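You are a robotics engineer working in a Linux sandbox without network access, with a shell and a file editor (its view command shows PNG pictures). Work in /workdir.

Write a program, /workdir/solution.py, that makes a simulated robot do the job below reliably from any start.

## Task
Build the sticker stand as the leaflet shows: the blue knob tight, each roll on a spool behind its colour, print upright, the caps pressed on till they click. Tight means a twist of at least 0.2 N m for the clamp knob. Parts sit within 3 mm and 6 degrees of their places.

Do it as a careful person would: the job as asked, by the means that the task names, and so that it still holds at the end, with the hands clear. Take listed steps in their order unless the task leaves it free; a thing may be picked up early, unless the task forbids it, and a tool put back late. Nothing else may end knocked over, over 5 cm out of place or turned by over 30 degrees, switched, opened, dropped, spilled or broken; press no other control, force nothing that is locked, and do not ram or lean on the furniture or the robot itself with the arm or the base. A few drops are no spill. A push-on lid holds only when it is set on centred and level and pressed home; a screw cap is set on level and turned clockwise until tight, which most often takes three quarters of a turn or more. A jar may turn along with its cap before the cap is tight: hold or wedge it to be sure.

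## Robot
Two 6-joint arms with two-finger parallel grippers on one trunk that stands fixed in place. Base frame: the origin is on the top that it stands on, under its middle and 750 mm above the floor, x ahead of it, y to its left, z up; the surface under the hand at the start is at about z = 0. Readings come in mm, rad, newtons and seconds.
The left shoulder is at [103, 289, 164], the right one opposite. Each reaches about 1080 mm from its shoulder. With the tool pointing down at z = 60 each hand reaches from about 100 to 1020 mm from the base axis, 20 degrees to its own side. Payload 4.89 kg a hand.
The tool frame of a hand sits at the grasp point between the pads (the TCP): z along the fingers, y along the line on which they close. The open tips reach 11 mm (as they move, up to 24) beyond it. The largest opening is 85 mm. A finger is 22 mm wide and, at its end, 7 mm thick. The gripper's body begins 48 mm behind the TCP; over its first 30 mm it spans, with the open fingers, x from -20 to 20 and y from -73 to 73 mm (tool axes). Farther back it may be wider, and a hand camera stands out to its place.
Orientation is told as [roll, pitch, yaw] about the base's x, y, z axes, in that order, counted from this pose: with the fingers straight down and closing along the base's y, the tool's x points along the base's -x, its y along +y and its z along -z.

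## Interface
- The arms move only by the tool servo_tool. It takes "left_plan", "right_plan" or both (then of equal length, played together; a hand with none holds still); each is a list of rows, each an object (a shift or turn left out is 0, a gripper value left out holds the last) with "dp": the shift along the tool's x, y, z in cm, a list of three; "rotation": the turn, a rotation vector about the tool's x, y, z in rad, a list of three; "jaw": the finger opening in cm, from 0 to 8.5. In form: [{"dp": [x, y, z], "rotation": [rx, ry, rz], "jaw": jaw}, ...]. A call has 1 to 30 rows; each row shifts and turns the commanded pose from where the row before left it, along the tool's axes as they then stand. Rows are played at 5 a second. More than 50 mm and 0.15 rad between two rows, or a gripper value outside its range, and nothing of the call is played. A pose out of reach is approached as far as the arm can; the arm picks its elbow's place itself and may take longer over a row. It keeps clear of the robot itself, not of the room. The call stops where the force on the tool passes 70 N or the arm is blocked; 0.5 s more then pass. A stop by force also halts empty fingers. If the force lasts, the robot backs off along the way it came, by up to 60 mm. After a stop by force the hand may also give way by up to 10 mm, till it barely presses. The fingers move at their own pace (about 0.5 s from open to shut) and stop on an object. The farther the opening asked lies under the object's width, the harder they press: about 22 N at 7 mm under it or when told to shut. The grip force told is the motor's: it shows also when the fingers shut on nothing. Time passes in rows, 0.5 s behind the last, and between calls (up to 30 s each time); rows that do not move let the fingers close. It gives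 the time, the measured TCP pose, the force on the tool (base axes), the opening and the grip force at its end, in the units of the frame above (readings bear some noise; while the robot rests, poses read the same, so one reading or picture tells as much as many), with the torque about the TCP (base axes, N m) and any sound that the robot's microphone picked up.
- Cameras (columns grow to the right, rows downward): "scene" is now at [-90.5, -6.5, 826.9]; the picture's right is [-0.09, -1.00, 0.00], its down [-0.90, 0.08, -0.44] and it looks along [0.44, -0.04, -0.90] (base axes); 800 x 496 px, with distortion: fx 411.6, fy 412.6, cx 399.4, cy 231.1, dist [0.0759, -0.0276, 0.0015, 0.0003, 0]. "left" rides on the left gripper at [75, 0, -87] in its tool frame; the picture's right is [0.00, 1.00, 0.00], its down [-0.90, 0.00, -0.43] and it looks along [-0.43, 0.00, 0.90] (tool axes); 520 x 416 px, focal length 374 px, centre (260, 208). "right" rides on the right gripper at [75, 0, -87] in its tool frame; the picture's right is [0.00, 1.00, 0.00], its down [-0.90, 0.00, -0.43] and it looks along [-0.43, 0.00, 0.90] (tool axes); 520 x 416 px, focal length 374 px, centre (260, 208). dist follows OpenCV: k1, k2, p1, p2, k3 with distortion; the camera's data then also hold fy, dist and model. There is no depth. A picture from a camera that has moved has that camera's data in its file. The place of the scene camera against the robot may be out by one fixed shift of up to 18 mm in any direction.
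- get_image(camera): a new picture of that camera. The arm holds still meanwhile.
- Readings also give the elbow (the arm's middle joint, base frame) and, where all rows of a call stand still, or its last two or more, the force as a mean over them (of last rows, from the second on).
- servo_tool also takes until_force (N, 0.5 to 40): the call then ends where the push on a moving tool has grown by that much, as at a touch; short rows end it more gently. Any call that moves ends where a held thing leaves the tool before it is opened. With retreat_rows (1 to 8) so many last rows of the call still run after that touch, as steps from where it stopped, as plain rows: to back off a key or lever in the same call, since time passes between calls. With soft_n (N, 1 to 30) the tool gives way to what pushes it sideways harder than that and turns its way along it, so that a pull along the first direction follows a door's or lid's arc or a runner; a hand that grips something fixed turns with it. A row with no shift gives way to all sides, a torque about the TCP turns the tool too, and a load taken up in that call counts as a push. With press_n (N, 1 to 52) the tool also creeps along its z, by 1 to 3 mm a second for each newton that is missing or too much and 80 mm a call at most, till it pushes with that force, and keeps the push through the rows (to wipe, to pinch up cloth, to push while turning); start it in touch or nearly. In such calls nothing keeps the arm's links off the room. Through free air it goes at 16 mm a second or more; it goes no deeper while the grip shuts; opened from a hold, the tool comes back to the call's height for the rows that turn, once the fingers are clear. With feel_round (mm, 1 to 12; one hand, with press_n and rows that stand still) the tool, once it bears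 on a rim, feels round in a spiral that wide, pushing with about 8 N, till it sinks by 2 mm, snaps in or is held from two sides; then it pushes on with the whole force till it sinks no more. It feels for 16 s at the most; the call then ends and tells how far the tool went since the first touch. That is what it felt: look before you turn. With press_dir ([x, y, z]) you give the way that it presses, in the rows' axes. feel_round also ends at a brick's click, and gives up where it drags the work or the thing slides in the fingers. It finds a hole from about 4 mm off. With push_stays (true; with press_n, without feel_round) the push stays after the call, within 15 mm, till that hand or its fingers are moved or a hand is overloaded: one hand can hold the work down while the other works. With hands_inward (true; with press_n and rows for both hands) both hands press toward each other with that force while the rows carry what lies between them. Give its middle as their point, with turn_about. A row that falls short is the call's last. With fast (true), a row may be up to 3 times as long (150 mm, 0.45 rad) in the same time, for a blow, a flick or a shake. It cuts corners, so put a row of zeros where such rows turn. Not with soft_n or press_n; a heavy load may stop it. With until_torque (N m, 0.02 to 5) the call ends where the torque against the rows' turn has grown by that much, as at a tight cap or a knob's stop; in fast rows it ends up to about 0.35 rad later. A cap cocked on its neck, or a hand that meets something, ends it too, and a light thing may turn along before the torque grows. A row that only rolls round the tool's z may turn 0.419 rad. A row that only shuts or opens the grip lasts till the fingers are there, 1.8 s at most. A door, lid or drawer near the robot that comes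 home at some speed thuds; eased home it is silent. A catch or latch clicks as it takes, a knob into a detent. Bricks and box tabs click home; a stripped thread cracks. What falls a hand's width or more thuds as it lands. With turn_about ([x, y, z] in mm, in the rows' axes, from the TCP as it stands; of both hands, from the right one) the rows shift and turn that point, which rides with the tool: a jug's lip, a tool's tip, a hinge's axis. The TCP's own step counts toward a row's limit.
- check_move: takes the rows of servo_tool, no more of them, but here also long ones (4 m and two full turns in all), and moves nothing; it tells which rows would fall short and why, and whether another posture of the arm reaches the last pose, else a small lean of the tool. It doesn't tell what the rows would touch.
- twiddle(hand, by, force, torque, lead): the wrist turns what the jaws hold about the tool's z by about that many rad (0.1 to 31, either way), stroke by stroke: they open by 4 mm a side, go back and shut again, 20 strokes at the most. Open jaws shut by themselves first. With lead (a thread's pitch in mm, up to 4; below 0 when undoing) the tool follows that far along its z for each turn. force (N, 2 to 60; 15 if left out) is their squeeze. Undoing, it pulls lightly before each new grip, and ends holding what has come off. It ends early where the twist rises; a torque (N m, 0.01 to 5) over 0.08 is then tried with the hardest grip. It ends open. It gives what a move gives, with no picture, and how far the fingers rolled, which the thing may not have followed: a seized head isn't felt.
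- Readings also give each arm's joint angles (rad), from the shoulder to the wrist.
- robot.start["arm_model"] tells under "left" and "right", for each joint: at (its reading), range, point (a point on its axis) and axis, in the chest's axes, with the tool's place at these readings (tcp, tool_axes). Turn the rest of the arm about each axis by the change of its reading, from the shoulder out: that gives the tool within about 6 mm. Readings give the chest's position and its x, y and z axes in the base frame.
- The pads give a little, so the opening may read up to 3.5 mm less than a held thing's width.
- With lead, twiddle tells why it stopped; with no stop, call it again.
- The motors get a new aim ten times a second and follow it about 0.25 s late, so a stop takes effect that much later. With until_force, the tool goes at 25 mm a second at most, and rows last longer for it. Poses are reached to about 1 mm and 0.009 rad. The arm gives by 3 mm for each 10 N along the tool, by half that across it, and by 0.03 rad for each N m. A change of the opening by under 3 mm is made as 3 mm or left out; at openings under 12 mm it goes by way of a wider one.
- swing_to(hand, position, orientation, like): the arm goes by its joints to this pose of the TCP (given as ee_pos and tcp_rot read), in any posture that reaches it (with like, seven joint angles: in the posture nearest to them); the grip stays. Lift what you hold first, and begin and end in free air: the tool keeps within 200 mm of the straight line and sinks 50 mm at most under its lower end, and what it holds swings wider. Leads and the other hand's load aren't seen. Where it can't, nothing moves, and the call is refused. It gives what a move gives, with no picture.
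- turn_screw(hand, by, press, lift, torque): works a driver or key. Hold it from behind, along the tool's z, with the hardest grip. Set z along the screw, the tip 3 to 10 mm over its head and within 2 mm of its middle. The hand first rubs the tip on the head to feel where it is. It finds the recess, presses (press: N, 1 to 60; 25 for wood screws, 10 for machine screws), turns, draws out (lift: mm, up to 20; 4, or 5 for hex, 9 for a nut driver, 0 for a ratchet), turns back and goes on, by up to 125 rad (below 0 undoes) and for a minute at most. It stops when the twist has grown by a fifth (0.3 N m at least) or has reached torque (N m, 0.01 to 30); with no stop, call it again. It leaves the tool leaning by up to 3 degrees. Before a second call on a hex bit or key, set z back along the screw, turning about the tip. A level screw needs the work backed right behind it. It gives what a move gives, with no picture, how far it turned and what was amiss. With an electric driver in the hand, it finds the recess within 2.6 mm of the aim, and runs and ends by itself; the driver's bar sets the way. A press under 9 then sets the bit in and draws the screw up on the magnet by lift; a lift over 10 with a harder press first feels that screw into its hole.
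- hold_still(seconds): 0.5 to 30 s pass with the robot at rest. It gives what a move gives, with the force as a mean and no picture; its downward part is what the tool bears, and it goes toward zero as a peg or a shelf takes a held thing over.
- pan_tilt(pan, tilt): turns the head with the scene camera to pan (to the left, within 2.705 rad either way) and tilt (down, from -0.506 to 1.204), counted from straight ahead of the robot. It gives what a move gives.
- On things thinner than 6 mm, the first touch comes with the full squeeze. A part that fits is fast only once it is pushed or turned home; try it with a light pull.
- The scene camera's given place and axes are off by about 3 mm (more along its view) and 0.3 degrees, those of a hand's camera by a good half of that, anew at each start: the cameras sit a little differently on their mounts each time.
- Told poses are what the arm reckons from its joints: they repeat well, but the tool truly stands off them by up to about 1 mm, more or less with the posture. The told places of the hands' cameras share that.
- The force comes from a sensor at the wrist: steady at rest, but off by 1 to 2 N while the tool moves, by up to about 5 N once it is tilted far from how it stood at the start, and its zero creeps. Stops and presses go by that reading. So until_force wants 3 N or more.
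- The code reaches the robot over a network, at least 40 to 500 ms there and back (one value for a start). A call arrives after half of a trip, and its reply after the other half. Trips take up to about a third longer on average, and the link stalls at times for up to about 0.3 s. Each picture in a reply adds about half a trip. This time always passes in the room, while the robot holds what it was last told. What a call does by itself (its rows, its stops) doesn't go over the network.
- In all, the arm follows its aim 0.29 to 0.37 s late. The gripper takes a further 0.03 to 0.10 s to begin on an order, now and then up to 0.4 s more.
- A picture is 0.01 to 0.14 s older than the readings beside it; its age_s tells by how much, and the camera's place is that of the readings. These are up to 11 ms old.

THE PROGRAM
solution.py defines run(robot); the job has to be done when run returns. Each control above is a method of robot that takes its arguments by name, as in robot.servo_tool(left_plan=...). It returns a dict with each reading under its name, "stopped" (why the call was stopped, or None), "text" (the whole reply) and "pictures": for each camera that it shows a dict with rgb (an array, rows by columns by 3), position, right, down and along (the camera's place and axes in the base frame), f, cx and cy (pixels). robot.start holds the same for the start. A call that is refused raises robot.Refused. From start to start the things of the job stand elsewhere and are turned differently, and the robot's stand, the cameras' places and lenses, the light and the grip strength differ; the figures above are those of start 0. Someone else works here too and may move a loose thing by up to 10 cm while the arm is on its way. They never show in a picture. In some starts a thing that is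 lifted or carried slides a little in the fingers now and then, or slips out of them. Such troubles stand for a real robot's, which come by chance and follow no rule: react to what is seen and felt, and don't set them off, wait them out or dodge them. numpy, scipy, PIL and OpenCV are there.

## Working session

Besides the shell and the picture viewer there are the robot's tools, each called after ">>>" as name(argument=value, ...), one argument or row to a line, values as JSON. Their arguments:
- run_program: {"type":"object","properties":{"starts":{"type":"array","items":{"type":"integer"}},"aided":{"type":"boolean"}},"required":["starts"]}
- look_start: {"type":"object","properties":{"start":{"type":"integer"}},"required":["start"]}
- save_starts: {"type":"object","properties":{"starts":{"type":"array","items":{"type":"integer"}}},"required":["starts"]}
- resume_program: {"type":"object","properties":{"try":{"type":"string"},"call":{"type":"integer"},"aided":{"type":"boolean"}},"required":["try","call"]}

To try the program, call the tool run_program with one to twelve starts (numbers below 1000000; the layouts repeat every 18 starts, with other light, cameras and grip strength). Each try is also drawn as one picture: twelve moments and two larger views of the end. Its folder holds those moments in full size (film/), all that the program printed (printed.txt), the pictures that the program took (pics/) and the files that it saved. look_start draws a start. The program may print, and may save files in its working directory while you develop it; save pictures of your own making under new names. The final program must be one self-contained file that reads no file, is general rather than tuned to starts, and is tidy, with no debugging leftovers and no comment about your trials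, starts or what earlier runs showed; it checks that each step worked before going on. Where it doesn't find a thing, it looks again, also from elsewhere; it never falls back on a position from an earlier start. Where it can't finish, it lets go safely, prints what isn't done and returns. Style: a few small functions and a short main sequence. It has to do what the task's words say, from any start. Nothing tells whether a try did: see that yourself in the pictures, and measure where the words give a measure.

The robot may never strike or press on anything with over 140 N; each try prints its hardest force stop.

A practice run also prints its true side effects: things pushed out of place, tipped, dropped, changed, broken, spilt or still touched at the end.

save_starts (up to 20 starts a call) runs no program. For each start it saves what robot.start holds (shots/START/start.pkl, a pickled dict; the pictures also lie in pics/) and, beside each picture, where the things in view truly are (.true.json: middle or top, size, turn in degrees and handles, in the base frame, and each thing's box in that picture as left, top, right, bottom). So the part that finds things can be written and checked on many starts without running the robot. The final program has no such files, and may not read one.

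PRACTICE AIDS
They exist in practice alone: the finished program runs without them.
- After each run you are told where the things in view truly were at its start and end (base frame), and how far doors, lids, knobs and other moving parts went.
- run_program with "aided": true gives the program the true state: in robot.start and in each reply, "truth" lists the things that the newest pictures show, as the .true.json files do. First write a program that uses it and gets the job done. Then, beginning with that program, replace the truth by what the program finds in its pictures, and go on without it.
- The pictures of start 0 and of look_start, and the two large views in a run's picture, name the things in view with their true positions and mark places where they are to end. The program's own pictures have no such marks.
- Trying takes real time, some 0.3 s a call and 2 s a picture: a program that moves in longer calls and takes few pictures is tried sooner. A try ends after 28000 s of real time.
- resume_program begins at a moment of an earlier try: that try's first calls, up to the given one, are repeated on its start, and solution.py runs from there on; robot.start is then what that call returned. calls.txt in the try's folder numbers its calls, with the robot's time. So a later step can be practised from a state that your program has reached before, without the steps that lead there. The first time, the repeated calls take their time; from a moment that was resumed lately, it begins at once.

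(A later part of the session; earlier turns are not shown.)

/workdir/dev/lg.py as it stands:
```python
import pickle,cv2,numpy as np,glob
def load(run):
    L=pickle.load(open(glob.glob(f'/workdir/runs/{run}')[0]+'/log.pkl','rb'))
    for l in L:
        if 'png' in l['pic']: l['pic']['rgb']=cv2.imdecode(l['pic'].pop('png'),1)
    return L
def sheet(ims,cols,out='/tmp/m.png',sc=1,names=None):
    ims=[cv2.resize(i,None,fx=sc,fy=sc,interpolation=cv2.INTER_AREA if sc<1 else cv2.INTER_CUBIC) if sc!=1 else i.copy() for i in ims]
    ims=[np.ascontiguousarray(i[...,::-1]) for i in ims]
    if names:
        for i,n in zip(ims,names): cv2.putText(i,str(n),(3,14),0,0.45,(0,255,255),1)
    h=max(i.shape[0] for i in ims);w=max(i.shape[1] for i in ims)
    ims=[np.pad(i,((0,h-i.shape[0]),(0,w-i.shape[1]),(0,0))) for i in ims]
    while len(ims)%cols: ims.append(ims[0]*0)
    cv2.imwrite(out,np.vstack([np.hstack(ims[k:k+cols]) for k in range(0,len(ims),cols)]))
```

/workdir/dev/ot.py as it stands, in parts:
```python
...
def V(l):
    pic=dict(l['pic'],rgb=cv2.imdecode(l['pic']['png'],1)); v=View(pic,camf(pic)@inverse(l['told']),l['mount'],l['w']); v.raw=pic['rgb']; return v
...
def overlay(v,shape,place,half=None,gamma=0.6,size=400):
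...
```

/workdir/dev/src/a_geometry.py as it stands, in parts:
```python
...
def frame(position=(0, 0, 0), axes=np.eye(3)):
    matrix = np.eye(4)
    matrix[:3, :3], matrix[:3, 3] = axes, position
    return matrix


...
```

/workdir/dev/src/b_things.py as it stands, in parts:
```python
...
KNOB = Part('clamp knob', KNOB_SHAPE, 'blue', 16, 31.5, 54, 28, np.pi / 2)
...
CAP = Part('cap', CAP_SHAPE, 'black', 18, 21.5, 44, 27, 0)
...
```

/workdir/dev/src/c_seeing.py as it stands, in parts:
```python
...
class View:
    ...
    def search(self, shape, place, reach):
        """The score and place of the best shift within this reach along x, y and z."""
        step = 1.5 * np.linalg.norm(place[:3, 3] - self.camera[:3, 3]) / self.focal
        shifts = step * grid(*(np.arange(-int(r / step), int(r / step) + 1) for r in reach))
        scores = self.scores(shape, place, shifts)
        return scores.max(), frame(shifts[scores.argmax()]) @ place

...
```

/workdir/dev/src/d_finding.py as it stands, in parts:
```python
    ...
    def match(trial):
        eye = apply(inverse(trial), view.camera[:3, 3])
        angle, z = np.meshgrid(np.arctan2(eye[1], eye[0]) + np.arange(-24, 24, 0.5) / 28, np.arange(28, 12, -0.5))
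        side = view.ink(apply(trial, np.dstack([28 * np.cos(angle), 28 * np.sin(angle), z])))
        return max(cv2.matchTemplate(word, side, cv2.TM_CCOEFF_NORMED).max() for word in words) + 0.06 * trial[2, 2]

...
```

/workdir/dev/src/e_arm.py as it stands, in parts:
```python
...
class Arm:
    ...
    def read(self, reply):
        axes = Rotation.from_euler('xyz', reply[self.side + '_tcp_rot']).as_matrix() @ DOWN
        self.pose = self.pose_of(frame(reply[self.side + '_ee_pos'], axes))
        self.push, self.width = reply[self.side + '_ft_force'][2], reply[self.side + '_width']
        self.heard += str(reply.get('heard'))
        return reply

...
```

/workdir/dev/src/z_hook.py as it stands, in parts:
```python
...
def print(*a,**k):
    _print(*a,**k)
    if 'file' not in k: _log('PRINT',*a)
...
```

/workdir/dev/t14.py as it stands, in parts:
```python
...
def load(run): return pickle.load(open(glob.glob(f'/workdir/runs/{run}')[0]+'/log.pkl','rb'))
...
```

>>> run_program(
  starts=[112,113,114,115,116,117,118,119,120,121,122,123],
)

```text
start 112: the program ran to its end; ended at 808 s after 402 calls; force stops 0; side effects: none; picture: runs/036_start112/film.png
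truly, at the start (base frame, mm): roll spool middle [360.0, 150.0, 32.0], turned -90.0 degrees; red sticker roll middle [351.0, -408.0, 28.0], turned 2.0 degrees; roll spool middle [235.0, 155.0, 32.0], turned -90.0 degrees; yellow sticker roll middle [285.0, -325.0, 28.0], turned -90.0 degrees; roll spool middle [300.0, 260.0, 32.0], turned -90.0 degrees; green sticker roll middle [380.0, -325.0, 28.0], turned -90.0 degrees; guide bar middle [110.0, -62.0, 26.0], turned -92.0 degrees; spindle cap middle [200.0, -325.0, 19.0], turned -90.0 degrees; clamp knob middle [200.0, 245.0, 17.0], turned -90.0 degrees; leaflet middle [545.0, -90.0, 133.0], turned -90.0 degrees
truly, at the end (base frame, mm): roll spool middle [355.0, -190.0, 47.0], turned -90.0 degrees; red sticker roll middle [355.0, 9.0, 47.0], turned -21.0 degrees; roll spool middle [355.0, -90.0, 47.0], turned -90.0 degrees; yellow sticker roll middle [355.0, -90.0, 47.0], turned -94.0 degrees; roll spool middle [355.0, 10.0, 47.0], turned -85.0 degrees; green sticker roll middle [355.0, -190.0, 47.0], turned -90.0 degrees; guide bar middle [264.0, -91.0, 46.0], turned -90.0 degrees; spindle cap middle [355.0, 10.0, 81.0], turned -90.0 degrees; spindle cap middle [355.0, -190.0, 81.0], turned -135.0 degrees; spindle cap middle [355.0, -90.0, 81.0], turned -90.0 degrees; clamp knob middle [265.0, -90.0, 41.0], turned -113.0 degrees; leaflet middle [545.0, -90.0, 133.0], turned -90.0 degrees; sticker stand base middle [320.0, -90.0, 45.0], turned -90.0 degrees; sticker kit board middle [295.0, -90.0, 19.0], turned -90.0 degrees
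spool: it is not where it was
cap: it slipped out of the fingers
The sticker stand is built.

start 113: the program ran to its end; ended at 613 s after 337 calls; force stops 0; side effects: none; picture: runs/036_start113/film.png
truly, at the start (base frame, mm): roll spool middle [360.0, 200.0, 32.0], turned -90.0 degrees; red sticker roll middle [365.0, -370.0, 28.0], turned -90.0 degrees; roll spool middle [235.0, 205.0, 32.0], turned -90.0 degrees; yellow sticker roll middle [285.0, -275.0, 28.0], turned -90.0 degrees; roll spool middle [300.0, 310.0, 32.0], turned -90.0 degrees; green sticker roll middle [380.0, -275.0, 28.0], turned -90.0 degrees; guide bar middle [133.0, 26.0, 32.0], turned 105.0 degrees; spindle cap middle [200.0, -275.0, 19.0], turned -90.0 degrees; spindle cap middle [205.0, -350.0, 19.0], turned -90.0 degrees; spindle cap middle [280.0, -365.0, 19.0], turned -90.0 degrees; clamp knob middle [215.0, 304.0, 17.0], turned -96.0 degrees; leaflet middle [549.0, -21.0, 133.0], turned -91.0 degrees; sticker stand base middle [320.0, -40.0, 45.0], turned -90.0 degrees; sticker kit board middle [295.0, -40.0, 19.0], turned -90.0 degrees
truly, at the end (base frame, mm): roll spool middle [355.0, -140.0, 47.0], turned -91.0 degrees; red sticker roll middle [356.0, 60.0, 47.0], turned -90.0 degrees; roll spool middle [355.0, -40.0, 47.0], turned -90.0 degrees; yellow sticker roll middle [355.0, -40.0, 47.0], turned -90.0 degrees; roll spool middle [355.0, 60.0, 47.0], turned -90.0 degrees; green sticker roll middle [356.0, -141.0, 47.0], turned -90.0 degrees; guide bar middle [264.0, -41.0, 46.0], turned 90.0 degrees; spindle cap middle [354.0, 60.0, 81.0], turned -90.0 degrees; spindle cap middle [355.0, -140.0, 81.0], turned -69.0 degrees;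 spindle cap middle [355.0, -40.0, 81.0], turned -90.0 degrees; clamp knob middle [265.0, -40.0, 41.0], turned -139.0 degrees; leaflet middle [549.0, -21.0, 133.0], turned -91.0 degrees; sticker stand base middle [320.0, -40.0, 45.0], turned -90.0 degrees; sticker kit board middle [295.0, -40.0, 19.0], turned -90.0 degrees
The sticker stand is built.

start 114: the program ran to its end; ended at 666 s after 359 calls; force stops 0; side effects: none; picture: runs/036_start114/film.png
truly, at the start (base frame, mm): roll spool middle [360.0, 200.0, 32.0], turned -90.0 degrees; red sticker roll middle [365.0, -370.0, 28.0], turned -90.0 degrees; roll spool middle [235.0, 205.0, 32.0], turned -90.0 degrees; yellow sticker roll middle [285.0, -275.0, 28.0], turned -90.0 degrees; roll spool middle [300.0, 310.0, 32.0], turned -90.0 degrees; green sticker roll middle [398.0, -264.0, 28.0], turned 21.0 degrees; guide bar middle [188.0, -40.0, 34.0], turned -90.0 degrees; spindle cap middle [200.0, -275.0, 19.0], turned -90.0 degrees; spindle cap middle [205.0, -350.0, 19.0], turned -90.0 degrees; spindle cap middle [280.0, -365.0, 19.0], turned -90.0 degrees; clamp knob middle [209.0, 285.0, 17.0], turned -56.0 degrees; leaflet middle [545.0, -40.0, 133.0], turned -90.0 degrees; sticker stand base middle [320.0, -40.0, 45.0], turned -90.0 degrees; sticker kit board middle [295.0, -40.0, 19.0], turned -90.0 degrees
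truly, at the end (base frame, mm): roll spool middle [356.0, -140.0, 47.0], turned -90.0 degrees; red sticker roll middle [356.0, 60.0, 47.0], turned -90.0 degrees; roll spool middle [355.0, -40.0, 47.0], turned -90.0 degrees; yellow sticker roll middle [356.0, -41.0, 47.0], turned -90.0 degrees; roll spool middle [356.0, 60.0, 47.0], turned -92.0 degrees; green sticker roll middle [356.0, -141.0, 47.0], turned 21.0 degrees; guide bar middle [265.0, -39.0, 46.0], turned -90.0 degrees; spindle cap middle [355.0, 60.0, 81.0], turned -90.0 degrees; spindle cap middle [355.0, -140.0, 81.0], turned -69.0 degrees; spindle cap middle [355.0, -40.0, 81.0], turned -78.0 degrees; clamp knob middle [265.0, -40.0, 41.0], turned -104.0 degrees; leaflet middle [545.0, -40.0, 133.0], turned -90.0 degrees; sticker stand base middle [320.0, -40.0, 45.0], turned -90.0 degrees; sticker kit board middle [295.0, -40.0, 19.0], turned -90.0 degrees
spool: it is not where it was
The sticker stand is built.

start 115: the program ran to its end; ended at 732 s after 336 calls; force stops 0; side effects: none; picture: runs/036_start115/film.png
truly, at the start (base frame, mm): roll spool middle [360.0, 200.0, 32.0], turned -90.0 degrees; red sticker roll middle [380.0, -380.0, 28.0], turned -31.0 degrees; roll spool middle [235.0, 205.0, 32.0], turned -90.0 degrees; yellow sticker roll middle [285.0, -275.0, 28.0], turned -90.0 degrees; roll spool middle [300.0, 310.0, 32.0], turned -90.0 degrees; green sticker roll middle [380.0, -275.0, 28.0], turned -90.0 degrees; guide bar middle [188.0, -40.0, 34.0], turned -90.0 degrees; spindle cap middle [200.0, -275.0, 19.0], turned -90.0 degrees; spindle cap middle [205.0, -350.0, 19.0], turned -90.0 degrees; spindle cap middle [276.0, -384.0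, 19.0], turned 8.0 degrees; clamp knob middle [200.0, 295.0, 17.0], turned -90.0 degrees; leaflet middle [545.0, -40.0, 133.0], turned -90.0 degrees; sticker stand base middle [320.0, -40.0, 45.0], turned -90.0 degrees; sticker kit board middle [295.0, -40.0, 19.0], turned -90.0 degrees
truly, at the end (base frame, mm): roll spool middle [355.0, -140.0, 47.0], turned -90.0 degrees; red sticker roll middle [355.0, 59.0, 47.0], turned -30.0 degrees; roll spool middle [355.0, -40.0, 47.0], turned -90.0 degrees; yellow sticker roll middle [355.0, -41.0, 47.0], turned -90.0 degrees; roll spool middle [355.0, 60.0, 47.0], turned -90.0 degrees; green sticker roll middle [355.0, -141.0, 47.0], turned -90.0 degrees; guide bar middle [265.0, -41.0, 46.0], turned -90.0 degrees; spindle cap middle [354.0, 60.0, 81.0], turned -90.0 degrees; spindle cap middle [355.0, -40.0, 81.0], turned -69.0 degrees; spindle cap middle [355.0, -140.0, 81.0], turned 7.0 degrees; clamp knob middle [265.0, -41.0, 41.0], turned -122.0 degrees; leaflet middle [545.0, -40.0, 133.0], turned -90.0 degrees; sticker stand base middle [320.0, -41.0, 45.0], turned -90.0 degrees; sticker kit board middle [295.0, -40.0, 19.0], turned -90.0 degrees
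The sticker stand is built.

start 116: the program ran to its end; ended at 591 s after 336 calls; force stops 0; side effects: none; picture: runs/036_start116/film.png
truly, at the start (base frame, mm): roll spool middle [360.0, 200.0, 32.0], turned -90.0 degrees; red sticker roll middle [365.0, -370.0, 28.0], turned -90.0 degrees; roll spool middle [235.0, 205.0, 32.0], turned -90.0 degrees; yellow sticker roll middle [285.0, -275.0, 28.0], turned -90.0 degrees; roll spool middle [300.0, 310.0, 32.0], turned -90.0 degrees; green sticker roll middle [380.0, -275.0, 28.0], turned -90.0 degrees; guide bar middle [188.0, -40.0, 34.0], turned -90.0 degrees; spindle cap middle [200.0, -275.0, 19.0], turned -90.0 degrees; spindle cap middle [205.0, -350.0, 19.0], turned -90.0 degrees; spindle cap middle [280.0, -365.0, 19.0], turned -90.0 degrees; clamp knob middle [200.0, 295.0, 17.0], turned -90.0 degrees; leaflet middle [545.0, -40.0, 133.0], turned -90.0 degrees; sticker stand base middle [320.0, -40.0, 45.0], turned -90.0 degrees; sticker kit board middle [295.0, -40.0, 19.0], turned -90.0 degrees
truly, at the end (base frame, mm): roll spool middle [355.0, -140.0, 47.0], turned -90.0 degrees; red sticker roll middle [355.0, 60.0, 47.0], turned -90.0 degrees; roll spool middle [355.0, -41.0, 47.0], turned -90.0 degrees; yellow sticker roll middle [355.0, -40.0, 47.0], turned -90.0 degrees; roll spool middle [355.0, 60.0, 47.0], turned -90.0 degrees; green sticker roll middle [355.0, -141.0, 47.0], turned -90.0 degrees; guide bar middle [264.0, -41.0, 46.0], turned -90.0 degrees; spindle cap middle [355.0, 60.0, 81.0], turned -90.0 degrees; spindle cap middle [355.0, -140.0, 81.0], turned -69.0 degrees; spindle cap middle [355.0, -40.0, 81.0], turned -90.0 degrees;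 clamp knob middle [265.0, -41.0, 41.0], turned -110.0 degrees; leaflet middle [545.0, -40.0, 133.0], turned -90.0 degrees; sticker stand base middle [320.0, -40.0, 45.0], turned -90.0 degrees; sticker kit board middle [295.0, -40.0, 19.0], turned -90.0 degrees
The sticker stand is built.

start 117: the program ran to its end; ended at 662 s after 336 calls; force stops 0; side effects: none; picture: runs/036_start117/film.png
truly, at the start (base frame, mm): roll spool middle [360.0, 200.0, 32.0], turned -90.0 degrees; red sticker roll middle [365.0, -370.0, 28.0], turned -90.0 degrees; roll spool middle [235.0, 205.0, 32.0], turned -90.0 degrees; yellow sticker roll middle [285.0, -275.0, 28.0], turned -90.0 degrees; roll spool middle [300.0, 310.0, 32.0], turned -90.0 degrees; green sticker roll middle [380.0, -275.0, 28.0], turned -90.0 degrees; guide bar middle [188.0, -40.0, 34.0], turned -90.0 degrees; spindle cap middle [200.0, -275.0, 19.0], turned -90.0 degrees; spindle cap middle [205.0, -350.0, 19.0], turned -90.0 degrees; spindle cap middle [280.0, -365.0, 19.0], turned -90.0 degrees; clamp knob middle [200.0, 295.0, 17.0], turned -90.0 degrees; leaflet middle [545.0, -40.0, 133.0], turned -90.0 degrees; sticker stand base middle [320.0, -40.0, 45.0], turned -90.0 degrees; sticker kit board middle [295.0, -40.0, 19.0], turned -90.0 degrees
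truly, at the end (base frame, mm): roll spool middle [356.0, -141.0, 47.0], turned -90.0 degrees; red sticker roll middle [355.0, 60.0, 47.0], turned -90.0 degrees; roll spool middle [356.0, -41.0, 47.0], turned -91.0 degrees; yellow sticker roll middle [356.0, -41.0, 47.0], turned -90.0 degrees; roll spool middle [355.0, 59.0, 47.0], turned -90.0 degrees; green sticker roll middle [356.0, -141.0, 47.0], turned -90.0 degrees; guide bar middle [266.0, -41.0, 46.0], turned -90.0 degrees; spindle cap middle [355.0, 59.0, 81.0], turned -90.0 degrees; spindle cap middle [355.0, -141.0, 81.0], turned -69.0 degrees; spindle cap middle [355.0, -41.0, 81.0], turned -90.0 degrees; clamp knob middle [265.0, -41.0, 41.0], turned -161.0 degrees; leaflet middle [545.0, -40.0, 133.0], turned -90.0 degrees; sticker stand base middle [320.0, -41.0, 45.0], turned -90.0 degrees; sticker kit board middle [295.0, -40.0, 19.0], turned -90.0 degrees
The sticker stand is built.

start 118: the program ran to its end; ended at 611 s after 335 calls; force stops 0; side effects: none; picture: runs/036_start118/film.png
truly, at the start (base frame, mm): roll spool middle [360.0, 200.0, 32.0], turned -90.0 degrees; red sticker roll middle [365.0, -370.0, 28.0], turned -90.0 degrees; roll spool middle [235.0, 205.0, 32.0], turned -90.0 degrees; yellow sticker roll middle [274.0, -276.0, 28.0], turned 73.0 degrees; roll spool middle [300.0, 310.0, 32.0], turned -90.0 degrees; green sticker roll middle [380.0, -275.0, 28.0], turned -90.0 degrees; guide bar middle [188.0, -40.0, 34.0], turned -90.0 degrees; spindle cap middle [200.0, -275.0, 19.0], turned -90.0 degrees; spindle cap middle [205.0, -350.0, 19.0], turned -90.0 degrees; spindle cap middle [280.0, -365.0, 19.0], turned -90.0 degrees;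 clamp knob middle [207.0, 275.0, 17.0], turned 17.0 degrees; leaflet middle [545.0, -40.0, 133.0], turned -90.0 degrees; sticker stand base middle [320.0, -40.0, 45.0], turned -90.0 degrees; sticker kit board middle [295.0, -40.0, 19.0], turned -90.0 degrees
truly, at the end (base frame, mm): roll spool middle [355.0, -140.0, 47.0], turned -90.0 degrees; red sticker roll middle [355.0, 60.0, 47.0], turned -90.0 degrees; roll spool middle [355.0, -40.0, 47.0], turned -90.0 degrees; yellow sticker roll middle [355.0, -40.0, 47.0], turned 73.0 degrees; roll spool middle [354.0, 60.0, 47.0], turned -90.0 degrees; green sticker roll middle [355.0, -141.0, 47.0], turned -90.0 degrees; guide bar middle [264.0, -41.0, 46.0], turned -90.0 degrees; spindle cap middle [354.0, 60.0, 81.0], turned -90.0 degrees; spindle cap middle [355.0, -140.0, 81.0], turned -68.0 degrees; spindle cap middle [355.0, -40.0, 81.0], turned -90.0 degrees; clamp knob middle [265.0, -41.0, 41.0], turned -17.0 degrees; leaflet middle [545.0, -40.0, 133.0], turned -90.0 degrees; sticker stand base middle [320.0, -40.0, 45.0], turned -90.0 degrees; sticker kit board middle [295.0, -40.0, 19.0], turned -90.0 degrees
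The sticker stand is built.

start 119: the program ran to its end; ended at 649 s after 335 calls; force stops 0; side effects: none; picture: runs/036_start119/film.png
truly, at the start (base frame, mm): roll spool middle [360.0, 200.0, 32.0], turned -90.0 degrees; red sticker roll middle [365.0, -370.0, 28.0], turned -90.0 degrees; roll spool middle [235.0, 205.0, 32.0], turned -90.0 degrees; yellow sticker roll middle [302.0, -267.0, 28.0], turned -64.0 degrees; roll spool middle [300.0, 310.0, 32.0], turned -90.0 degrees; green sticker roll middle [380.0, -275.0, 28.0], turned -90.0 degrees; guide bar middle [188.0, -40.0, 34.0], turned -90.0 degrees; spindle cap middle [200.0, -275.0, 19.0], turned -90.0 degrees; spindle cap middle [205.0, -350.0, 19.0], turned -90.0 degrees; spindle cap middle [280.0, -365.0, 19.0], turned -90.0 degrees; clamp knob middle [200.0, 295.0, 17.0], turned -90.0 degrees; leaflet middle [549.0, -53.0, 133.0], turned -89.0 degrees; sticker stand base middle [320.0, -40.0, 45.0], turned -90.0 degrees; sticker kit board middle [295.0, -40.0, 19.0], turned -90.0 degrees
truly, at the end (base frame, mm): roll spool middle [355.0, -140.0, 47.0], turned -90.0 degrees; red sticker roll middle [355.0, 60.0, 47.0], turned -96.0 degrees; roll spool middle [355.0, -40.0, 47.0], turned -90.0 degrees; yellow sticker roll middle [356.0, -40.0, 47.0], turned -64.0 degrees; roll spool middle [355.0, 60.0, 47.0], turned -90.0 degrees; green sticker roll middle [356.0, -140.0, 47.0], turned -90.0 degrees; guide bar middle [265.0, -40.0, 46.0], turned -90.0 degrees; spindle cap middle [355.0, 60.0, 81.0], turned -90.0 degrees; spindle cap middle [355.0, -140.0, 81.0], turned -68.0 degrees; spindle cap middle [355.0, -40.0, 81.0], turned -90.0 degrees;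 clamp knob middle [265.0, -40.0, 41.0], turned -135.0 degrees; leaflet middle [549.0, -53.0, 133.0], turned -89.0 degrees; sticker stand base middle [320.0, -40.0, 45.0], turned -90.0 degrees; sticker kit board middle [295.0, -40.0, 19.0], turned -90.0 degrees
The sticker stand is built.

start 120: the program ran to its end; ended at 718 s after 410 calls; force stops 0; side effects: none; picture: runs/036_start120/film.png
truly, at the start (base frame, mm): roll spool middle [360.0, 150.0, 32.0], turned -90.0 degrees; red sticker roll middle [365.0, -420.0, 28.0], turned -90.0 degrees; roll spool middle [235.0, 155.0, 32.0], turned -90.0 degrees; yellow sticker roll middle [285.0, -325.0, 28.0], turned -90.0 degrees; roll spool middle [300.0, 260.0, 32.0], turned -90.0 degrees; green sticker roll middle [380.0, -325.0, 28.0], turned -90.0 degrees; guide bar middle [188.0, -90.0, 34.0], turned -90.0 degrees; spindle cap middle [200.0, -325.0, 19.0], turned -90.0 degrees; spindle cap middle [205.0, -400.0, 19.0], turned -90.0 degrees; spindle cap middle [280.0, -415.0, 19.0], turned -90.0 degrees; clamp knob middle [200.0, 245.0, 17.0], turned -90.0 degrees; leaflet middle [545.0, -90.0, 133.0], turned -90.0 degrees; sticker stand base middle [320.0, -90.0, 45.0], turned -90.0 degrees; sticker kit board middle [295.0, -90.0, 19.0], turned -90.0 degrees
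truly, at the end (base frame, mm): roll spool middle [356.0, -191.0, 47.0], turned -90.0 degrees; red sticker roll middle [356.0, 10.0, 47.0], turned -90.0 degrees; roll spool middle [355.0, -91.0, 47.0], turned -90.0 degrees; yellow sticker roll middle [356.0, -91.0, 47.0], turned -90.0 degrees; roll spool middle [355.0, 10.0, 47.0], turned -90.0 degrees; green sticker roll middle [356.0, -191.0, 47.0], turned -89.0 degrees; guide bar middle [265.0, -91.0, 46.0], turned -90.0 degrees; spindle cap middle [355.0, 9.0, 81.0], turned -90.0 degrees; spindle cap middle [355.0, -191.0, 81.0], turned 41.0 degrees; spindle cap middle [355.0, -91.0, 81.0], turned -89.0 degrees; clamp knob middle [265.0, -91.0, 41.0], turned -116.0 degrees; leaflet middle [545.0, -90.0, 133.0], turned -90.0 degrees; sticker stand base middle [320.0, -91.0, 45.0], turned -90.0 degrees; sticker kit board middle [295.0, -90.0, 19.0], turned -90.0 degrees
guide bar: it slipped out of the fingers
green roll: it slipped out of the fingers
The sticker stand is built.

start 121: the program ran to its end; ended at 690 s after 345 calls; force stops 0; side effects: none; picture: runs/036_start121/film.png
truly, at the start (base frame, mm): roll spool middle [374.0, 152.0, 32.0], turned -99.0 degrees; red sticker roll middle [365.0, -420.0, 28.0], turned -90.0 degrees; roll spool middle [235.0, 155.0, 32.0], turned -90.0 degrees; yellow sticker roll middle [285.0, -325.0, 28.0], turned -90.0 degrees; roll spool middle [300.0, 260.0, 32.0], turned -90.0 degrees; green sticker roll middle [380.0, -325.0, 28.0], turned -90.0 degrees; guide bar middle [188.0, -90.0, 34.0], turned -90.0 degrees; spindle cap middle [200.0, -325.0, 19.0], turned -90.0 degrees; spindle cap middle [205.0, -400.0, 19.0], turned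 -90.0 degrees; spindle cap middle [280.0, -415.0, 19.0], turned -90.0 degrees; clamp knob middle [200.0, 245.0, 17.0], turned -90.0 degrees; leaflet middle [547.0, 10.0, 133.0], turned -90.0 degrees; sticker stand base middle [320.0, -90.0, 45.0], turned -90.0 degrees; sticker kit board middle [295.0, -90.0, 19.0], turned -90.0 degrees
truly, at the end (base frame, mm): roll spool middle [356.0, -190.0, 47.0], turned -100.0 degrees; red sticker roll middle [355.0, 10.0, 47.0], turned -90.0 degrees; roll spool middle [355.0, -90.0, 47.0], turned -90.0 degrees; yellow sticker roll middle [355.0, -90.0, 47.0], turned -90.0 degrees; roll spool middle [355.0, 10.0, 47.0], turned -90.0 degrees; green sticker roll middle [356.0, -191.0, 47.0], turned -90.0 degrees; guide bar middle [265.0, -90.0, 46.0], turned -90.0 degrees; spindle cap middle [355.0, 10.0, 81.0], turned -90.0 degrees; spindle cap middle [355.0, -190.0, 81.0], turned -137.0 degrees; spindle cap middle [355.0, -90.0, 81.0], turned -90.0 degrees; clamp knob middle [265.0, -90.0, 41.0], turned -122.0 degrees; leaflet middle [547.0, 10.0, 133.0], turned -90.0 degrees; sticker stand base middle [320.0, -90.0, 45.0], turned -90.0 degrees; sticker kit board middle [295.0, -90.0, 19.0], turned -90.0 degrees
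The sticker stand is built.

start 122: the program ran to its end; ended at 609 s after 335 calls; force stops 0; side effects: none; picture: runs/036_start122/film.png
truly, at the start (base frame, mm): roll spool middle [360.0, 250.0, 32.0], turned -90.0 degrees; red sticker roll middle [365.0, -320.0, 28.0], turned -90.0 degrees; roll spool middle [235.0, 255.0, 32.0], turned -90.0 degrees; yellow sticker roll middle [285.0, -225.0, 28.0], turned -90.0 degrees; roll spool middle [300.0, 360.0, 32.0], turned -90.0 degrees; green sticker roll middle [380.0, -225.0, 28.0], turned -90.0 degrees; guide bar middle [188.0, 10.0, 34.0], turned -90.0 degrees; spindle cap middle [200.0, -225.0, 19.0], turned -90.0 degrees; spindle cap middle [205.0, -300.0, 19.0], turned -90.0 degrees; spindle cap middle [280.0, -315.0, 19.0], turned -90.0 degrees; leaflet middle [545.0, 10.0, 133.0], turned -90.0 degrees; sticker stand base middle [320.0, 10.0, 45.0], turned -90.0 degrees; sticker kit board middle [295.0, 10.0, 19.0], turned -90.0 degrees
truly, at the end (base frame, mm): roll spool middle [355.0, -90.0, 47.0], turned -90.0 degrees; red sticker roll middle [355.0, 109.0, 47.0], turned -90.0 degrees; roll spool middle [355.0, 10.0, 47.0], turned -95.0 degrees; yellow sticker roll middle [355.0, 9.0, 47.0], turned -90.0 degrees; roll spool middle [355.0, 110.0, 47.0], turned -90.0 degrees; green sticker roll middle [355.0, -91.0, 47.0], turned -90.0 degrees; guide bar middle [265.0, 9.0, 46.0], turned -90.0 degrees; spindle cap middle [355.0, 110.0, 81.0], turned -90.0 degrees; spindle cap middle [355.0, -90.0, 81.0], turned -90.0 degrees; spindle cap middle [355.0, 10.0, 81.0], turned -90.0 degrees; clamp knob middle [265.0, 9.0, 41.0], turned -118.0 degrees; leaflet middle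 [545.0, 10.0, 133.0], turned -90.0 degrees; sticker stand base middle [320.0, 9.0, 45.0], turned -90.0 degrees; sticker kit board middle [295.0, 10.0, 19.0], turned -90.0 degrees
The sticker stand is built.

start 123: the program ran to its end; ended at 793 s after 420 calls; force stops 0; side effects: none; picture: runs/036_start123/film.png
truly, at the start (base frame, mm): roll spool middle [360.0, 150.0, 32.0], turned -90.0 degrees; red sticker roll middle [370.0, -436.0, 28.0], turned -2.0 degrees; roll spool middle [235.0, 155.0, 32.0], turned -90.0 degrees; yellow sticker roll middle [285.0, -325.0, 28.0], turned -90.0 degrees; roll spool middle [300.0, 260.0, 32.0], turned -90.0 degrees; green sticker roll middle [380.0, -325.0, 28.0], turned -90.0 degrees; guide bar middle [188.0, -90.0, 34.0], turned -90.0 degrees; spindle cap middle [200.0, -325.0, 19.0], turned -90.0 degrees; spindle cap middle [205.0, -400.0, 19.0], turned -90.0 degrees; spindle cap middle [289.0, -414.0, 19.0], turned 52.0 degrees; clamp knob middle [194.0, 237.0, 17.0], turned -4.0 degrees; leaflet middle [545.0, -90.0, 133.0], turned -90.0 degrees; sticker stand base middle [320.0, -90.0, 45.0], turned -90.0 degrees; sticker kit board middle [295.0, -90.0, 19.0], turned -90.0 degrees
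truly, at the end (base frame, mm): roll spool middle [355.0, -91.0, 47.0], turned -91.0 degrees; red sticker roll middle [355.0, 10.0, 47.0], turned -2.0 degrees; roll spool middle [356.0, -191.0, 47.0], turned -89.0 degrees; yellow sticker roll middle [355.0, -91.0, 47.0], turned -90.0 degrees; roll spool middle [356.0, 9.0, 47.0], turned -90.0 degrees; green sticker roll middle [356.0, -191.0, 47.0], turned -90.0 degrees; guide bar middle [265.0, -91.0, 46.0], turned -90.0 degrees; spindle cap middle [355.0, 9.0, 81.0], turned -90.0 degrees; spindle cap middle [355.0, -191.0, 81.0], turned -135.0 degrees; spindle cap middle [355.0, -91.0, 81.0], turned 52.0 degrees; clamp knob middle [265.0, -91.0, 41.0], turned -26.0 degrees; leaflet middle [545.0, -90.0, 133.0], turned -90.0 degrees; sticker stand base middle [320.0, -91.0, 45.0], turned -90.0 degrees; sticker kit board middle [295.0, -90.0, 19.0], turned -90.0 degrees
spool: it is not where it was
The sticker stand is built.
```

View /workdir/runs/036_start120/film.png

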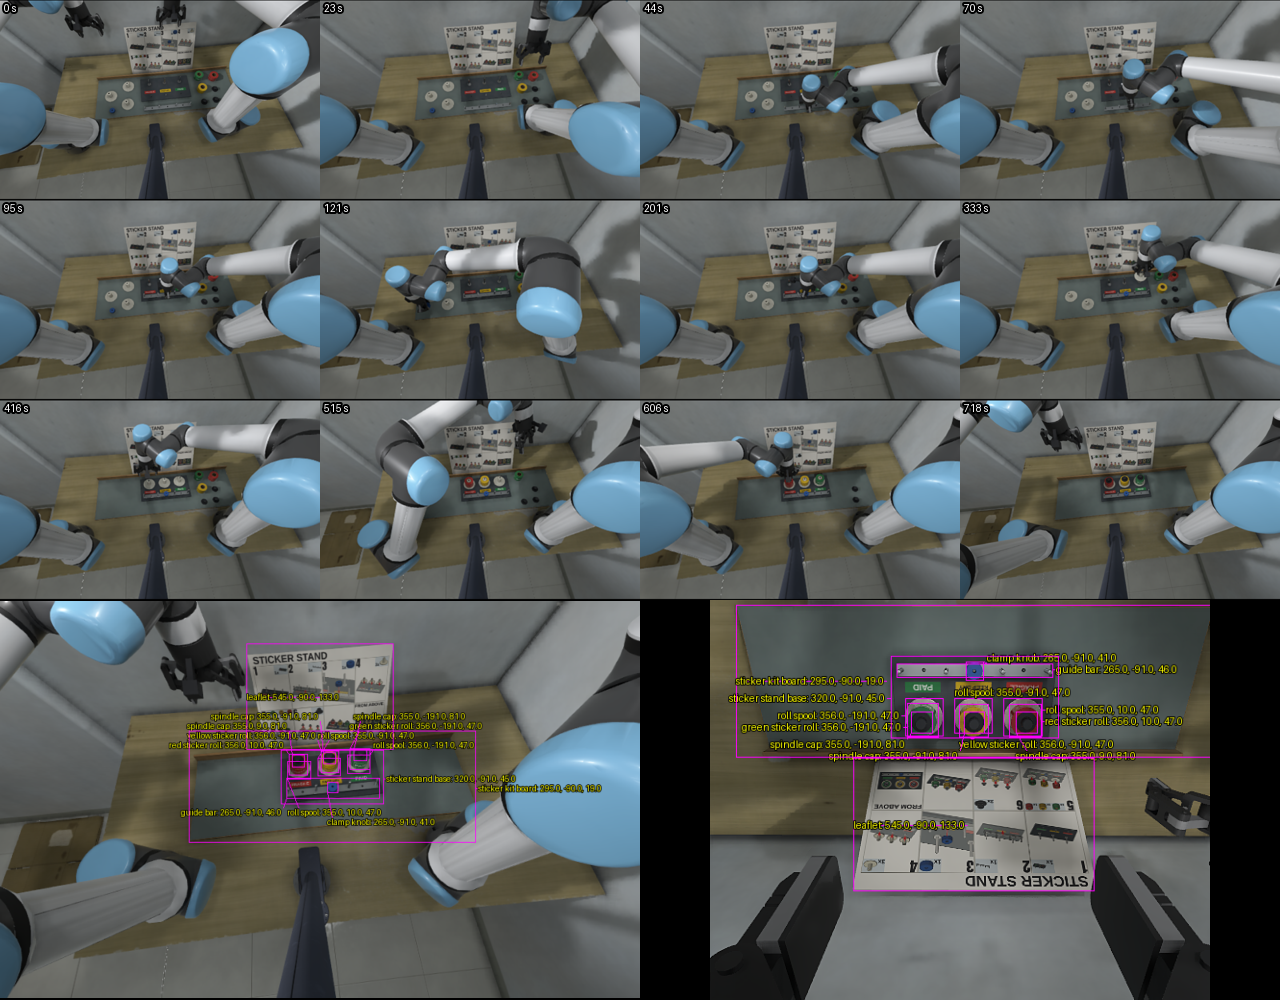

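```bash
cd /workdir; cat > dev/near.py <<'E'
import sys,re,glob
for d in sorted(glob.glob(f'/workdir/runs/{sys.argv[1]}*')):
    L=open(d+'/log.txt').read().split('\n'); sc={}; tag=''; out=[]
    for i,l in enumerate(L):
        if l.startswith('look'): tag=l.split()[-1]
        m=re.match(r'  follow (.*?) (OK|LOST).*tilt ([\d.]+).*score (-?[\d.]+)',l)
        if m and m[2]=='OK': sc.setdefault(m[1].split()[-1],[]).append(float(m[4]))
        if m and (m[2]=='LOST' or float(m[3])>2): out.append(f'{i}:{m[1]} {m[2]} {tag} t{m[3]} s{m[4]}')
        if 'feel_round' in l: out.append(f'{i}:FEEL')
        if 'RAISED' in l and not l.startswith('=='): out.append(f'{i}:RAISED')
        if 'press 52' in l: out.append(f'{i}:press52')
    st=[float(x) for x in re.findall(r'stand .*score ([\d.]+)','\n'.join(L))]
    print(d[-8:],{k:min(v) for k,v in sc.items()},'stand',min(st),'twiddles',sum(' twiddle' in l for l in L),'press6',sum('press 6' in l for l in L),out)
E
python3 dev/near.py 036; cat runs/036_start120/printed.txt
```

```text
start112 {'bar': 0.82, 'knob': 0.7, 'spool': 0.55, 'roll': 0.67, 'cap': 0.38} stand 0.76 twiddles 3 press6 1 ['166:spool LOST pick t2.1 s0.06', '178:spool LOST look_at_stand t2.0 s0.11', '407:RAISED']
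start113 {'bar': 0.8, 'knob': 0.73, 'spool': 0.56, 'roll': 0.8, 'cap': 0.63} stand 0.84 twiddles 3 press6 1 ['23:guide bar OK pick t7.0 s0.82', '29:guide bar OK pick t7.3 s0.88']
start114 {'bar': 0.78, 'knob': 0.7, 'spool': 0.55, 'roll': 0.74, 'cap': 0.5} stand 0.77 twiddles 3 press6 1 ['166:spool LOST pick t0.7 s0.04', '178:spool LOST look_at_stand t1.7 s0.08']
start115 {'bar': 0.82, 'knob': 0.67, 'spool': 0.53, 'roll': 0.71, 'cap': 0.41} stand 0.75 twiddles 3 press6 1 []
start116 {'bar': 0.82, 'knob': 0.67, 'spool': 0.54, 'roll': 0.76, 'cap': 0.58} stand 0.72 twiddles 3 press6 1 []
start117 {'bar': 0.69, 'knob': 0.5, 'spool': 0.53, 'roll': 0.69, 'cap': 0.43} stand 0.65 twiddles 3 press6 1 ['75:clamp knob OK lower t6.3 s0.54']
start118 {'bar': 0.8, 'knob': 0.64, 'spool': 0.48, 'roll': 0.77, 'cap': 0.6} stand 0.72 twiddles 3 press6 1 []
start119 {'bar': 0.76, 'knob': 0.54, 'spool': 0.48, 'roll': 0.75, 'cap': 0.48} stand 0.68 twiddles 3 press6 1 []
start120 {'bar': 0.78, 'knob': 0.59, 'spool': 0.49, 'roll': 0.63, 'cap': 0.44} stand 0.7 twiddles 3 press6 1 ['31:RAISED', '43:guide bar LOST look_at_stand t0.4 s0.05', '302:RAISED', '314:green roll LOST look_at_stand t8.7 s0.20']
start121 {'bar': 0.81, 'knob': 0.68, 'spool': 0.55, 'roll': 0.73, 'cap': 0.57} stand 0.72 twiddles 4 press6 1 []
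start122 {'bar': 0.79, 'knob': 0.7, 'spool': 0.56, 'roll': 0.71, 'cap': 0.6} stand 0.73 twiddles 3 press6 1 []
start123 {'bar': 0.75, 'knob': 0.45, 'spool': 0.5, 'roll': 0.6, 'cap': 0.53} stand 0.63 twiddles 3 press6 1 ['102:spool LOST pick t0.1 s0.05', '114:spool LOST look_at_stand t1.2 s0.04']
guide bar: it slipped out of the fingers
green roll: it slipped out of the fingers
The sticker stand is built.
```

```bash
cd /workdir; python3 - <<'E'
import re,glob
for d in sorted(glob.glob('/workdir/runs/036*')):
    L=open(d+'/log.txt').read().split('\n')
    for i,l in enumerate(L):
        if l.startswith('look'): tag=l
        m=re.match(r'  follow (.*?) (OK|LOST).*tilt ([\d.]+).*score (-?[\d.]+)',l)
        if m and m[2]=='OK' and float(m[4])<0.5: print(d[-3:],tag,l)
E
sed -n 400,450p runs/036_start112/log.txt | cut -c1-220 | grep -v "jaw 85"; cat dev/show.py
```

```text
112 look 65 _lk lower   follow cap OK [354.99   9.41  70.55] tilt 0.0 yaw -0.1 d [ 0.15  0.02 -0.31] score 0.47
112 look 71 _lk lower   follow cap OK [354.53 -90.64  70.29] tilt 0.0 yaw -0.1 d [ 0.16  0.01 -0.39] score 0.47
112 look 77 _lk look_at_stand   follow cap OK [ 351.03 -190.48   63.16] tilt 0.0 yaw -0.0 d [ -3.77   0.12 -11.15] score 0.38
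112 look 84 _lk look_at_stand   follow cap OK [ 354.58 -190.52   70.36] tilt 0.0 yaw -0.0 d [-0.26 -0.03 -4.19] score 0.48
115 look 59 _lk lower   follow cap OK [354.47  59.31  71.52] tilt 0.0 yaw 0.0 d [-0.36 -0.06  0.58] score 0.41
115 look 65 _lk lower   follow cap OK [355.29 -40.57  70.63] tilt 0.0 yaw 0.0 d [ 0.11  0.01 -0.4 ] score 0.47
115 look 72 _lk look_at_stand   follow cap OK [ 354.77 -140.66   70.87] tilt 0.0 yaw -0.0 d [-0.17  0.19 -4.09] score 0.49
117 look 73 _lk look_at_stand   follow cap OK [ 355.85 -140.72   71.54] tilt 0.0 yaw 0.2 d [-0.34  0.12 -3.78] score 0.43
118 look 22 _lk lower   follow spool OK [ 354.49 -138.91   23.87] tilt 0.0 yaw 0.1 d [0.1  0.01 0.2 ] score 0.48
119 look 28 _lk lower   follow spool OK [355.46 -39.78  23.39] tilt 0.0 yaw 0.5 d [ 0.23 -0.   -0.01] score 0.49
119 look 34 _lk lower   follow spool OK [354.92  60.69  23.34] tilt 0.0 yaw 0.1 d [ 0.18 -0.01  0.  ] score 0.48
119 look 72 _lk look_at_stand   follow cap OK [ 354.34 -140.22   71.13] tilt 0.0 yaw 0.1 d [-0.18  0.12 -4.2 ] score 0.48
120 look 33 _lk lower   follow spool OK [355.25 -90.94  23.14] tilt 0.0 yaw 0.1 d [ 0.18 -0.02  0.  ] score 0.49
120 look 71 _lk lower   follow cap OK [356.28   9.88  70.64] tilt 0.0 yaw 0.6 d [ 1.24 -0.03 -1.57] score 0.44
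120 look 77 _lk lower   follow cap OK [355.05 -90.13  72.39] tilt 0.0 yaw 0.5 d [ 0.13  0.01 -0.31] score 0.47
120 look 80 _lk pick   follow cap OK [ 203.8  -400.16   10.88] tilt 0.0 yaw -135.0 d [-1.39 -1.29 -0.31] score 0.47
120 look 81 _lk pick   follow cap OK [ 203.93 -399.82    9.7 ] tilt 0.0 yaw -135.0 d [ 0.13  0.34 -1.18] score 0.48
123 look 13 _lk pick   follow clamp knob OK [194.9  237.21   7.57] tilt 0.0 yaw 0.0 d [-0.13  1.04 -0.69] score 0.45
  unreachable [ 205.28 -400.33   34.7     0.      0.     -0.79]
[715.3] l go [ 205.28 -400.33  135.      0.     -0.      0.79] = None -> [ 205.4  -400.7   134.6     0.     -0.      0.79] f [0.4, 0.1, -0.5] w 85.1 
[716.9] l jaw 44 = None -> [ 205.5  -400.6   134.5     0.     -0.      0.79] f [0.4, -0.5, -0.5] w 44.6 
[720.1] l probe [ 205.28 -400.33   79.7     0.     -0.      0.79] ('step', 10) = False -> [ 205.4  -400.8    79.6     0.     -0.      0.79] f [1.2, -0.6, 0.4] w 44.6 
[723.0] l probe [ 205.28 -400.33   34.7     0.     -0.      0.79] ('step', 10) = False -> [ 205.4  -401.     34.7     0.     -0.      0.78] f [1.0, -0.9, -0.1] w 44.6 
look 75 _lk pick
  follow cap OK [ 205.27 -400.07    6.89] tilt 0.0 yaw 45.0 d [-0.01  0.26 -0.81] score 0.57
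[725.3] l jaw 0 = None -> [ 205.4  -401.     34.8     0.     -0.      0.79] f [0.3, -0.6, 1.1] w 21.4 
[727.2] l go [ 205.28 -400.33  136.21    0.     -0.      0.79] 25 = RAISED -> [ 205.2  -401.1   137.      0.     -0.      0.78] f [0.4, -1.6, -0.8] w 0.0 stopped in row 5 (left hand): the held thing left the tool; the co
== FIT cap (35, -100, 71) RAISED
PRINT cap: it slipped out of the fingers
[728.9] l jaw 44 = None -> [ 205.1  -401.    137.1     0.     -0.      0.78] f [1.0, -0.3, -1.1] w 43.9 
[730.3] l go [ 205.2  -401.23  182.      0.     -0.      0.78] = None -> [ 204.9  -400.8   181.9     0.     -0.      0.78] f [0.3, -0.7, -0.5] w 43.9 
[731.5] l go [ 205.2  -401.23  182.      0.     -0.      0.78] = None -> [ 205.   -400.9   181.8     0.     -0.      0.78] f [0.3, -0.9, -0.7] w 43.9 
[736.5] l go [300.     0.   280.     0.     0.45   0.  ] = None -> [299.4    0.9  279.6   -0.01   0.45  -0.  ] f [1.3, -0.6, -1.6] w 85.1 
look 76 _lk find_stand
[739.4] l go [ 354.59 -190.07  150.      0.      0.      0.  ] = None -> [ 354.7 -190.   149.8    0.     0.     0. ] f [-0.1, 0.1, -0.5] w 85.1 
look 77 _lk look_at_stand
  stand [319.85 -90.58  -0.69] tilt 0.0 yaw -0.0 score 0.84
  follow cap OK [ 351.03 -190.48   63.16] tilt 0.0 yaw -0.0 d [ -3.77   0.12 -11.15] score 0.38
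  unreachable [ 235.2  -401.1   280.      0.      0.45    0.  ]
[743.7] l go [ 226.1  -379.58  280.      0.      0.45    0.8 ] = None -> [ 226.   -379.9   279.9    -0.      0.44    0.8 ] f [1.3, -0.8, -0.3] w 85.1 
look 78 _lk survey
  survey [ 205. -401.] {} cap[ 208 -400    9]
[753.6] l go [ 238.13 -399.89  140.      0.      0.45    0.  ] = None -> [ 238.2  -399.7   139.     -0.01    0.45   -0.  ] f [1.8, 0.2, -1.2] w 85.1 
look 79 _lk survey
  survey [ 208. -400.] {'height': 140} cap[ 207 -400    7]
  unreachable [ 207.33 -399.98   34.17    0.      0.      0.  ]
  unreachable [ 207.33 -399.98   34.17    0.      0.     -0.39]
  unreachable [ 207.33 -399.98   34.17    0.     -0.      0.39]
  unreachable [ 207.33 -399.98   34.17    0.      0.     -0.79]
[762.2] l go [ 207.33 -399.98  135.      0.     -0.      0.79] = None -> [ 207.3  -400.3   134.9    -0.     -0.      0.79] f [0.7, -0.8, 0.2] w 85.1 
look 80 _lk pick
  follow cap OK [ 207.96 -399.89    7.38] tilt 0.0 yaw 45.0 d [0.63 0.09 0.21] score 0.52
  unreachable [ 207.96 -399.89   34.38    0.     -0.     -0.  ]
  unreachable [ 207.96 -399.89   34.38    0.     -0.      0.39]
  unreachable [ 207.96 -399.89   34.38    0.      0.     -0.39]
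[766.3] l go [ 207.96 -399.89  135.      0.     -0.      0.79] = None -> [ 208.4  -400.3   134.5    -0.     -0.      0.79] f [1.3, -1.1, 0.2] w 85.1 
[767.8] l jaw 44 = None -> [ 208.3  -400.3   134.4    -0.     -0.      0.79] f [1.1, -1.0, 0.1] w 43.9 
[771.0] l probe [ 207.96 -399.89   79.38    0.     -0.      0.79] ('step', 10) = False -> [ 208.3  -399.8    79.7    -0.     -0.      0.79] f [0.3, -0.2, 0.3] w 43.9 
[773.8] l probe [ 207.96 -399.89   34.38    0.     -0.      0.79] ('step', 10) = False -> [ 207.9  -399.9    34.1    -0.     -0.      0.79] f [0.0, -0.7, -0.7] w 43.9 
look 81 _lk pick
  follow cap OK [ 207.87 -399.94    6.59] tilt 0.0 yaw 45.0 d [-0.1  -0.05 -0.79] score 0.55
[776.6] l jaw 0 = None -> [ 208.   -399.9    34.6     0.      0.      0.79] f [0.3, -1.1, 0.1] w 21.4 
[778.6] l go [ 207.96 -399.89  136.32    0.     -0.      0.79] 25 = None -> [ 208.1  -399.7   137.      0.      0.      0.79] f [0.1, -1.1, 0.1] w 21.4 
[781.9] l go [ 354.92 -190.68  136.32    0.      0.      0.  ] 25 = None -> [ 354.9  -190.3   136.5     0.      0.01   -0.  ] f [0.2, -1.6, 0.0] w 21.4 
[783.7] l probe [ 354.92 -190.68  116.32    0.      0.      0.  ] ('step', 10) = False -> [ 355.  -190.7  116.6    0.    -0.     0. ] f [0.3, -1.3, 0.4] w 21.4 
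look 82 _lk look_at_stand
  stand [319.69 -90.58  -0.83] tilt 0.0 yaw -0.0 score 0.86
  follow cap OK [ 353.8  -191.05   88.63] tilt 0.0 yaw -0.2 d [-0.8  -0.04  0.03] score 0.62
"""show.py run i j k ... : sheet of logged pictures"""
from ot import *
L=pickle.load(open(glob.glob(f'/workdir/runs/{sys.argv[1]}')[0]+'/log.pkl','rb'))
idx=[int(a) for a in sys.argv[2:]]
sheet([(255*(cv2.imdecode(L[i]['pic']['png'],1)[::-1,::-1]/255.)**0.75).astype(np.uint8) for i in idx],min(3,len(idx)),names=[f"{i} {L[i]['tag'][4:]}" for i in idx])
```

```bash
cd /workdir/dev; cat ot.py | head -50; cat t14.py | head -30
```

```text
"""offline test helpers for the src/ pieces"""
import glob,pickle,time,collections,sys
import numpy as np, cv2
_src=''.join(open(f).read() for f in sorted(glob.glob('/workdir/dev/src/[a-y]_*.py')))
exec(compile(_src,'solution','exec'))
sys.path.insert(0,'/workdir/dev')
from lg import sheet
np.set_printoptions(precision=2,suppress=True,linewidth=200)
def cached(): return pickle.load(open('/workdir/dev/cache.pkl','rb'))
def camf(p): return frame(p['position'],Rotation.from_matrix(np.transpose([p['right'],p['down'],p['along']])).as_matrix())
def V(l):
    pic=dict(l['pic'],rgb=cv2.imdecode(l['pic']['png'],1)); v=View(pic,camf(pic)@inverse(l['told']),l['mount'],l['w']); v.raw=pic['rgb']; return v
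def part_of(name):
    for p,n in ((BAR,'guide bar'),(KNOB,'knob'),(SPOOL,'spool'),(ROLLS[0],'red'),(ROLLS[1],'yellow'),(ROLLS[2],'green'),(CAP,'cap')):
        if n in name: return p
def true_place(t):
    c=t['centre']; bar='guide bar' in t['name']
    if 'base' in t['name']: return frame([c[0],c[1],0],turn([0,0,np.radians(t['yaw']+90)]))
    return frame([c[0],c[1],c[2]-26 if bar else t['foot_top_z'][0]],turn([0,0,np.radians(t['yaw']+90) if bar else 0]))
def true_stand(l):
    b=[t for t in l['truth'] if 'base' in t['name']]
    return true_place(b[0]) if b else None
def closest(l,k):
    c=[t for t in l['truth'] if part_of(t['name']) and k in part_of(t['name']).name]
    return min(c,key=lambda t:np.linalg.norm(np.array(t['centre'])-l['pose'][:3])) if c else None
def overlay(v,shape,place,half=None,gamma=0.6,size=400):
    P,_=v.outline(shape,place); uv=v.project(apply(place,P))
    if not len(uv): uv=v.project(place[None,:3,3]); half=half or 60
    c=(uv.max(0)+uv.min(0))/2; half=half or int((uv.max(0)-uv.min(0)).max()/2+8); sc=size/2/half
    x0,y0=c-half
    M=np.array([[sc,0,-x0*sc],[0,sc,-y0*sc]])
    im=cv2.warpAffine(v.raw,M,(size,size),flags=cv2.INTER_CUBIC); im=(255*(im/255.)**gamma).astype(np.uint8)
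    for q in uv@M[:,:2].T+M[:,2]: cv2.circle(im,(int(round(q[0])),int(round(q[1]))),1,(255,0,255),-1)
    return im[::-1,::-1]
from ot import *
def load(run): return pickle.load(open(glob.glob(f'/workdir/runs/{run}')[0]+'/log.pkl','rb'))
if __name__=='__main__':
  ims=[];names=[]
  for run,idx in (('024_start104',(9,14,20,25)),('024_start101',(9,14,20,25))):
    L=load(run)
    for i in idx:
        ims.append((255*(cv2.imdecode(L[i]['pic']['png'],1)[::-1,::-1]/255.)**0.75).astype(np.uint8)); names.append(f'{run} {i}')
        print(run,i,[(t['name'][:9],t['centre'],t.get('foot_top_z'),{k:v for k,v in t.items() if k not in('name','centre','foot_top_z','box','size','yaw')}) for t in L[i]['truth'] if np.hypot(*(np.array(t['centre'][:2])-L[i]['pose'][:2]+[30,0]))<60])
  sheet(ims,4,names=names)
```

```bash
cd /workdir/dev; cat > t18.py <<'E'
from t14 import *
import re
ims=[];names=[]
for run,i,part in (('036_start115',59,CAP),('036_start117',73,CAP),('036_start120',71,CAP),('036_start112',77,CAP),('036_start120',80,CAP),('036_start123',13,KNOB),('036_start112',65,CAP),('036_start117',17,KNOB)):
    L=load(run); v=V(L[i]); T=open(f'/workdir/runs/{run}/log.txt').read(); T=T[T.index(f'look {i} '):]
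    m=re.search(r'follow .*? OK \[(.*?)\].*score (.*)',T); p=frame([float(x) for x in m[1].split()])
    ims.append(overlay(v,part.shape,p,half=85,size=320)); names.append(f'{run[-3:]} {i} {m[2]}')
sheet(ims,4,names=names)
E
python3 t18.py
```

```text
(no output)
```

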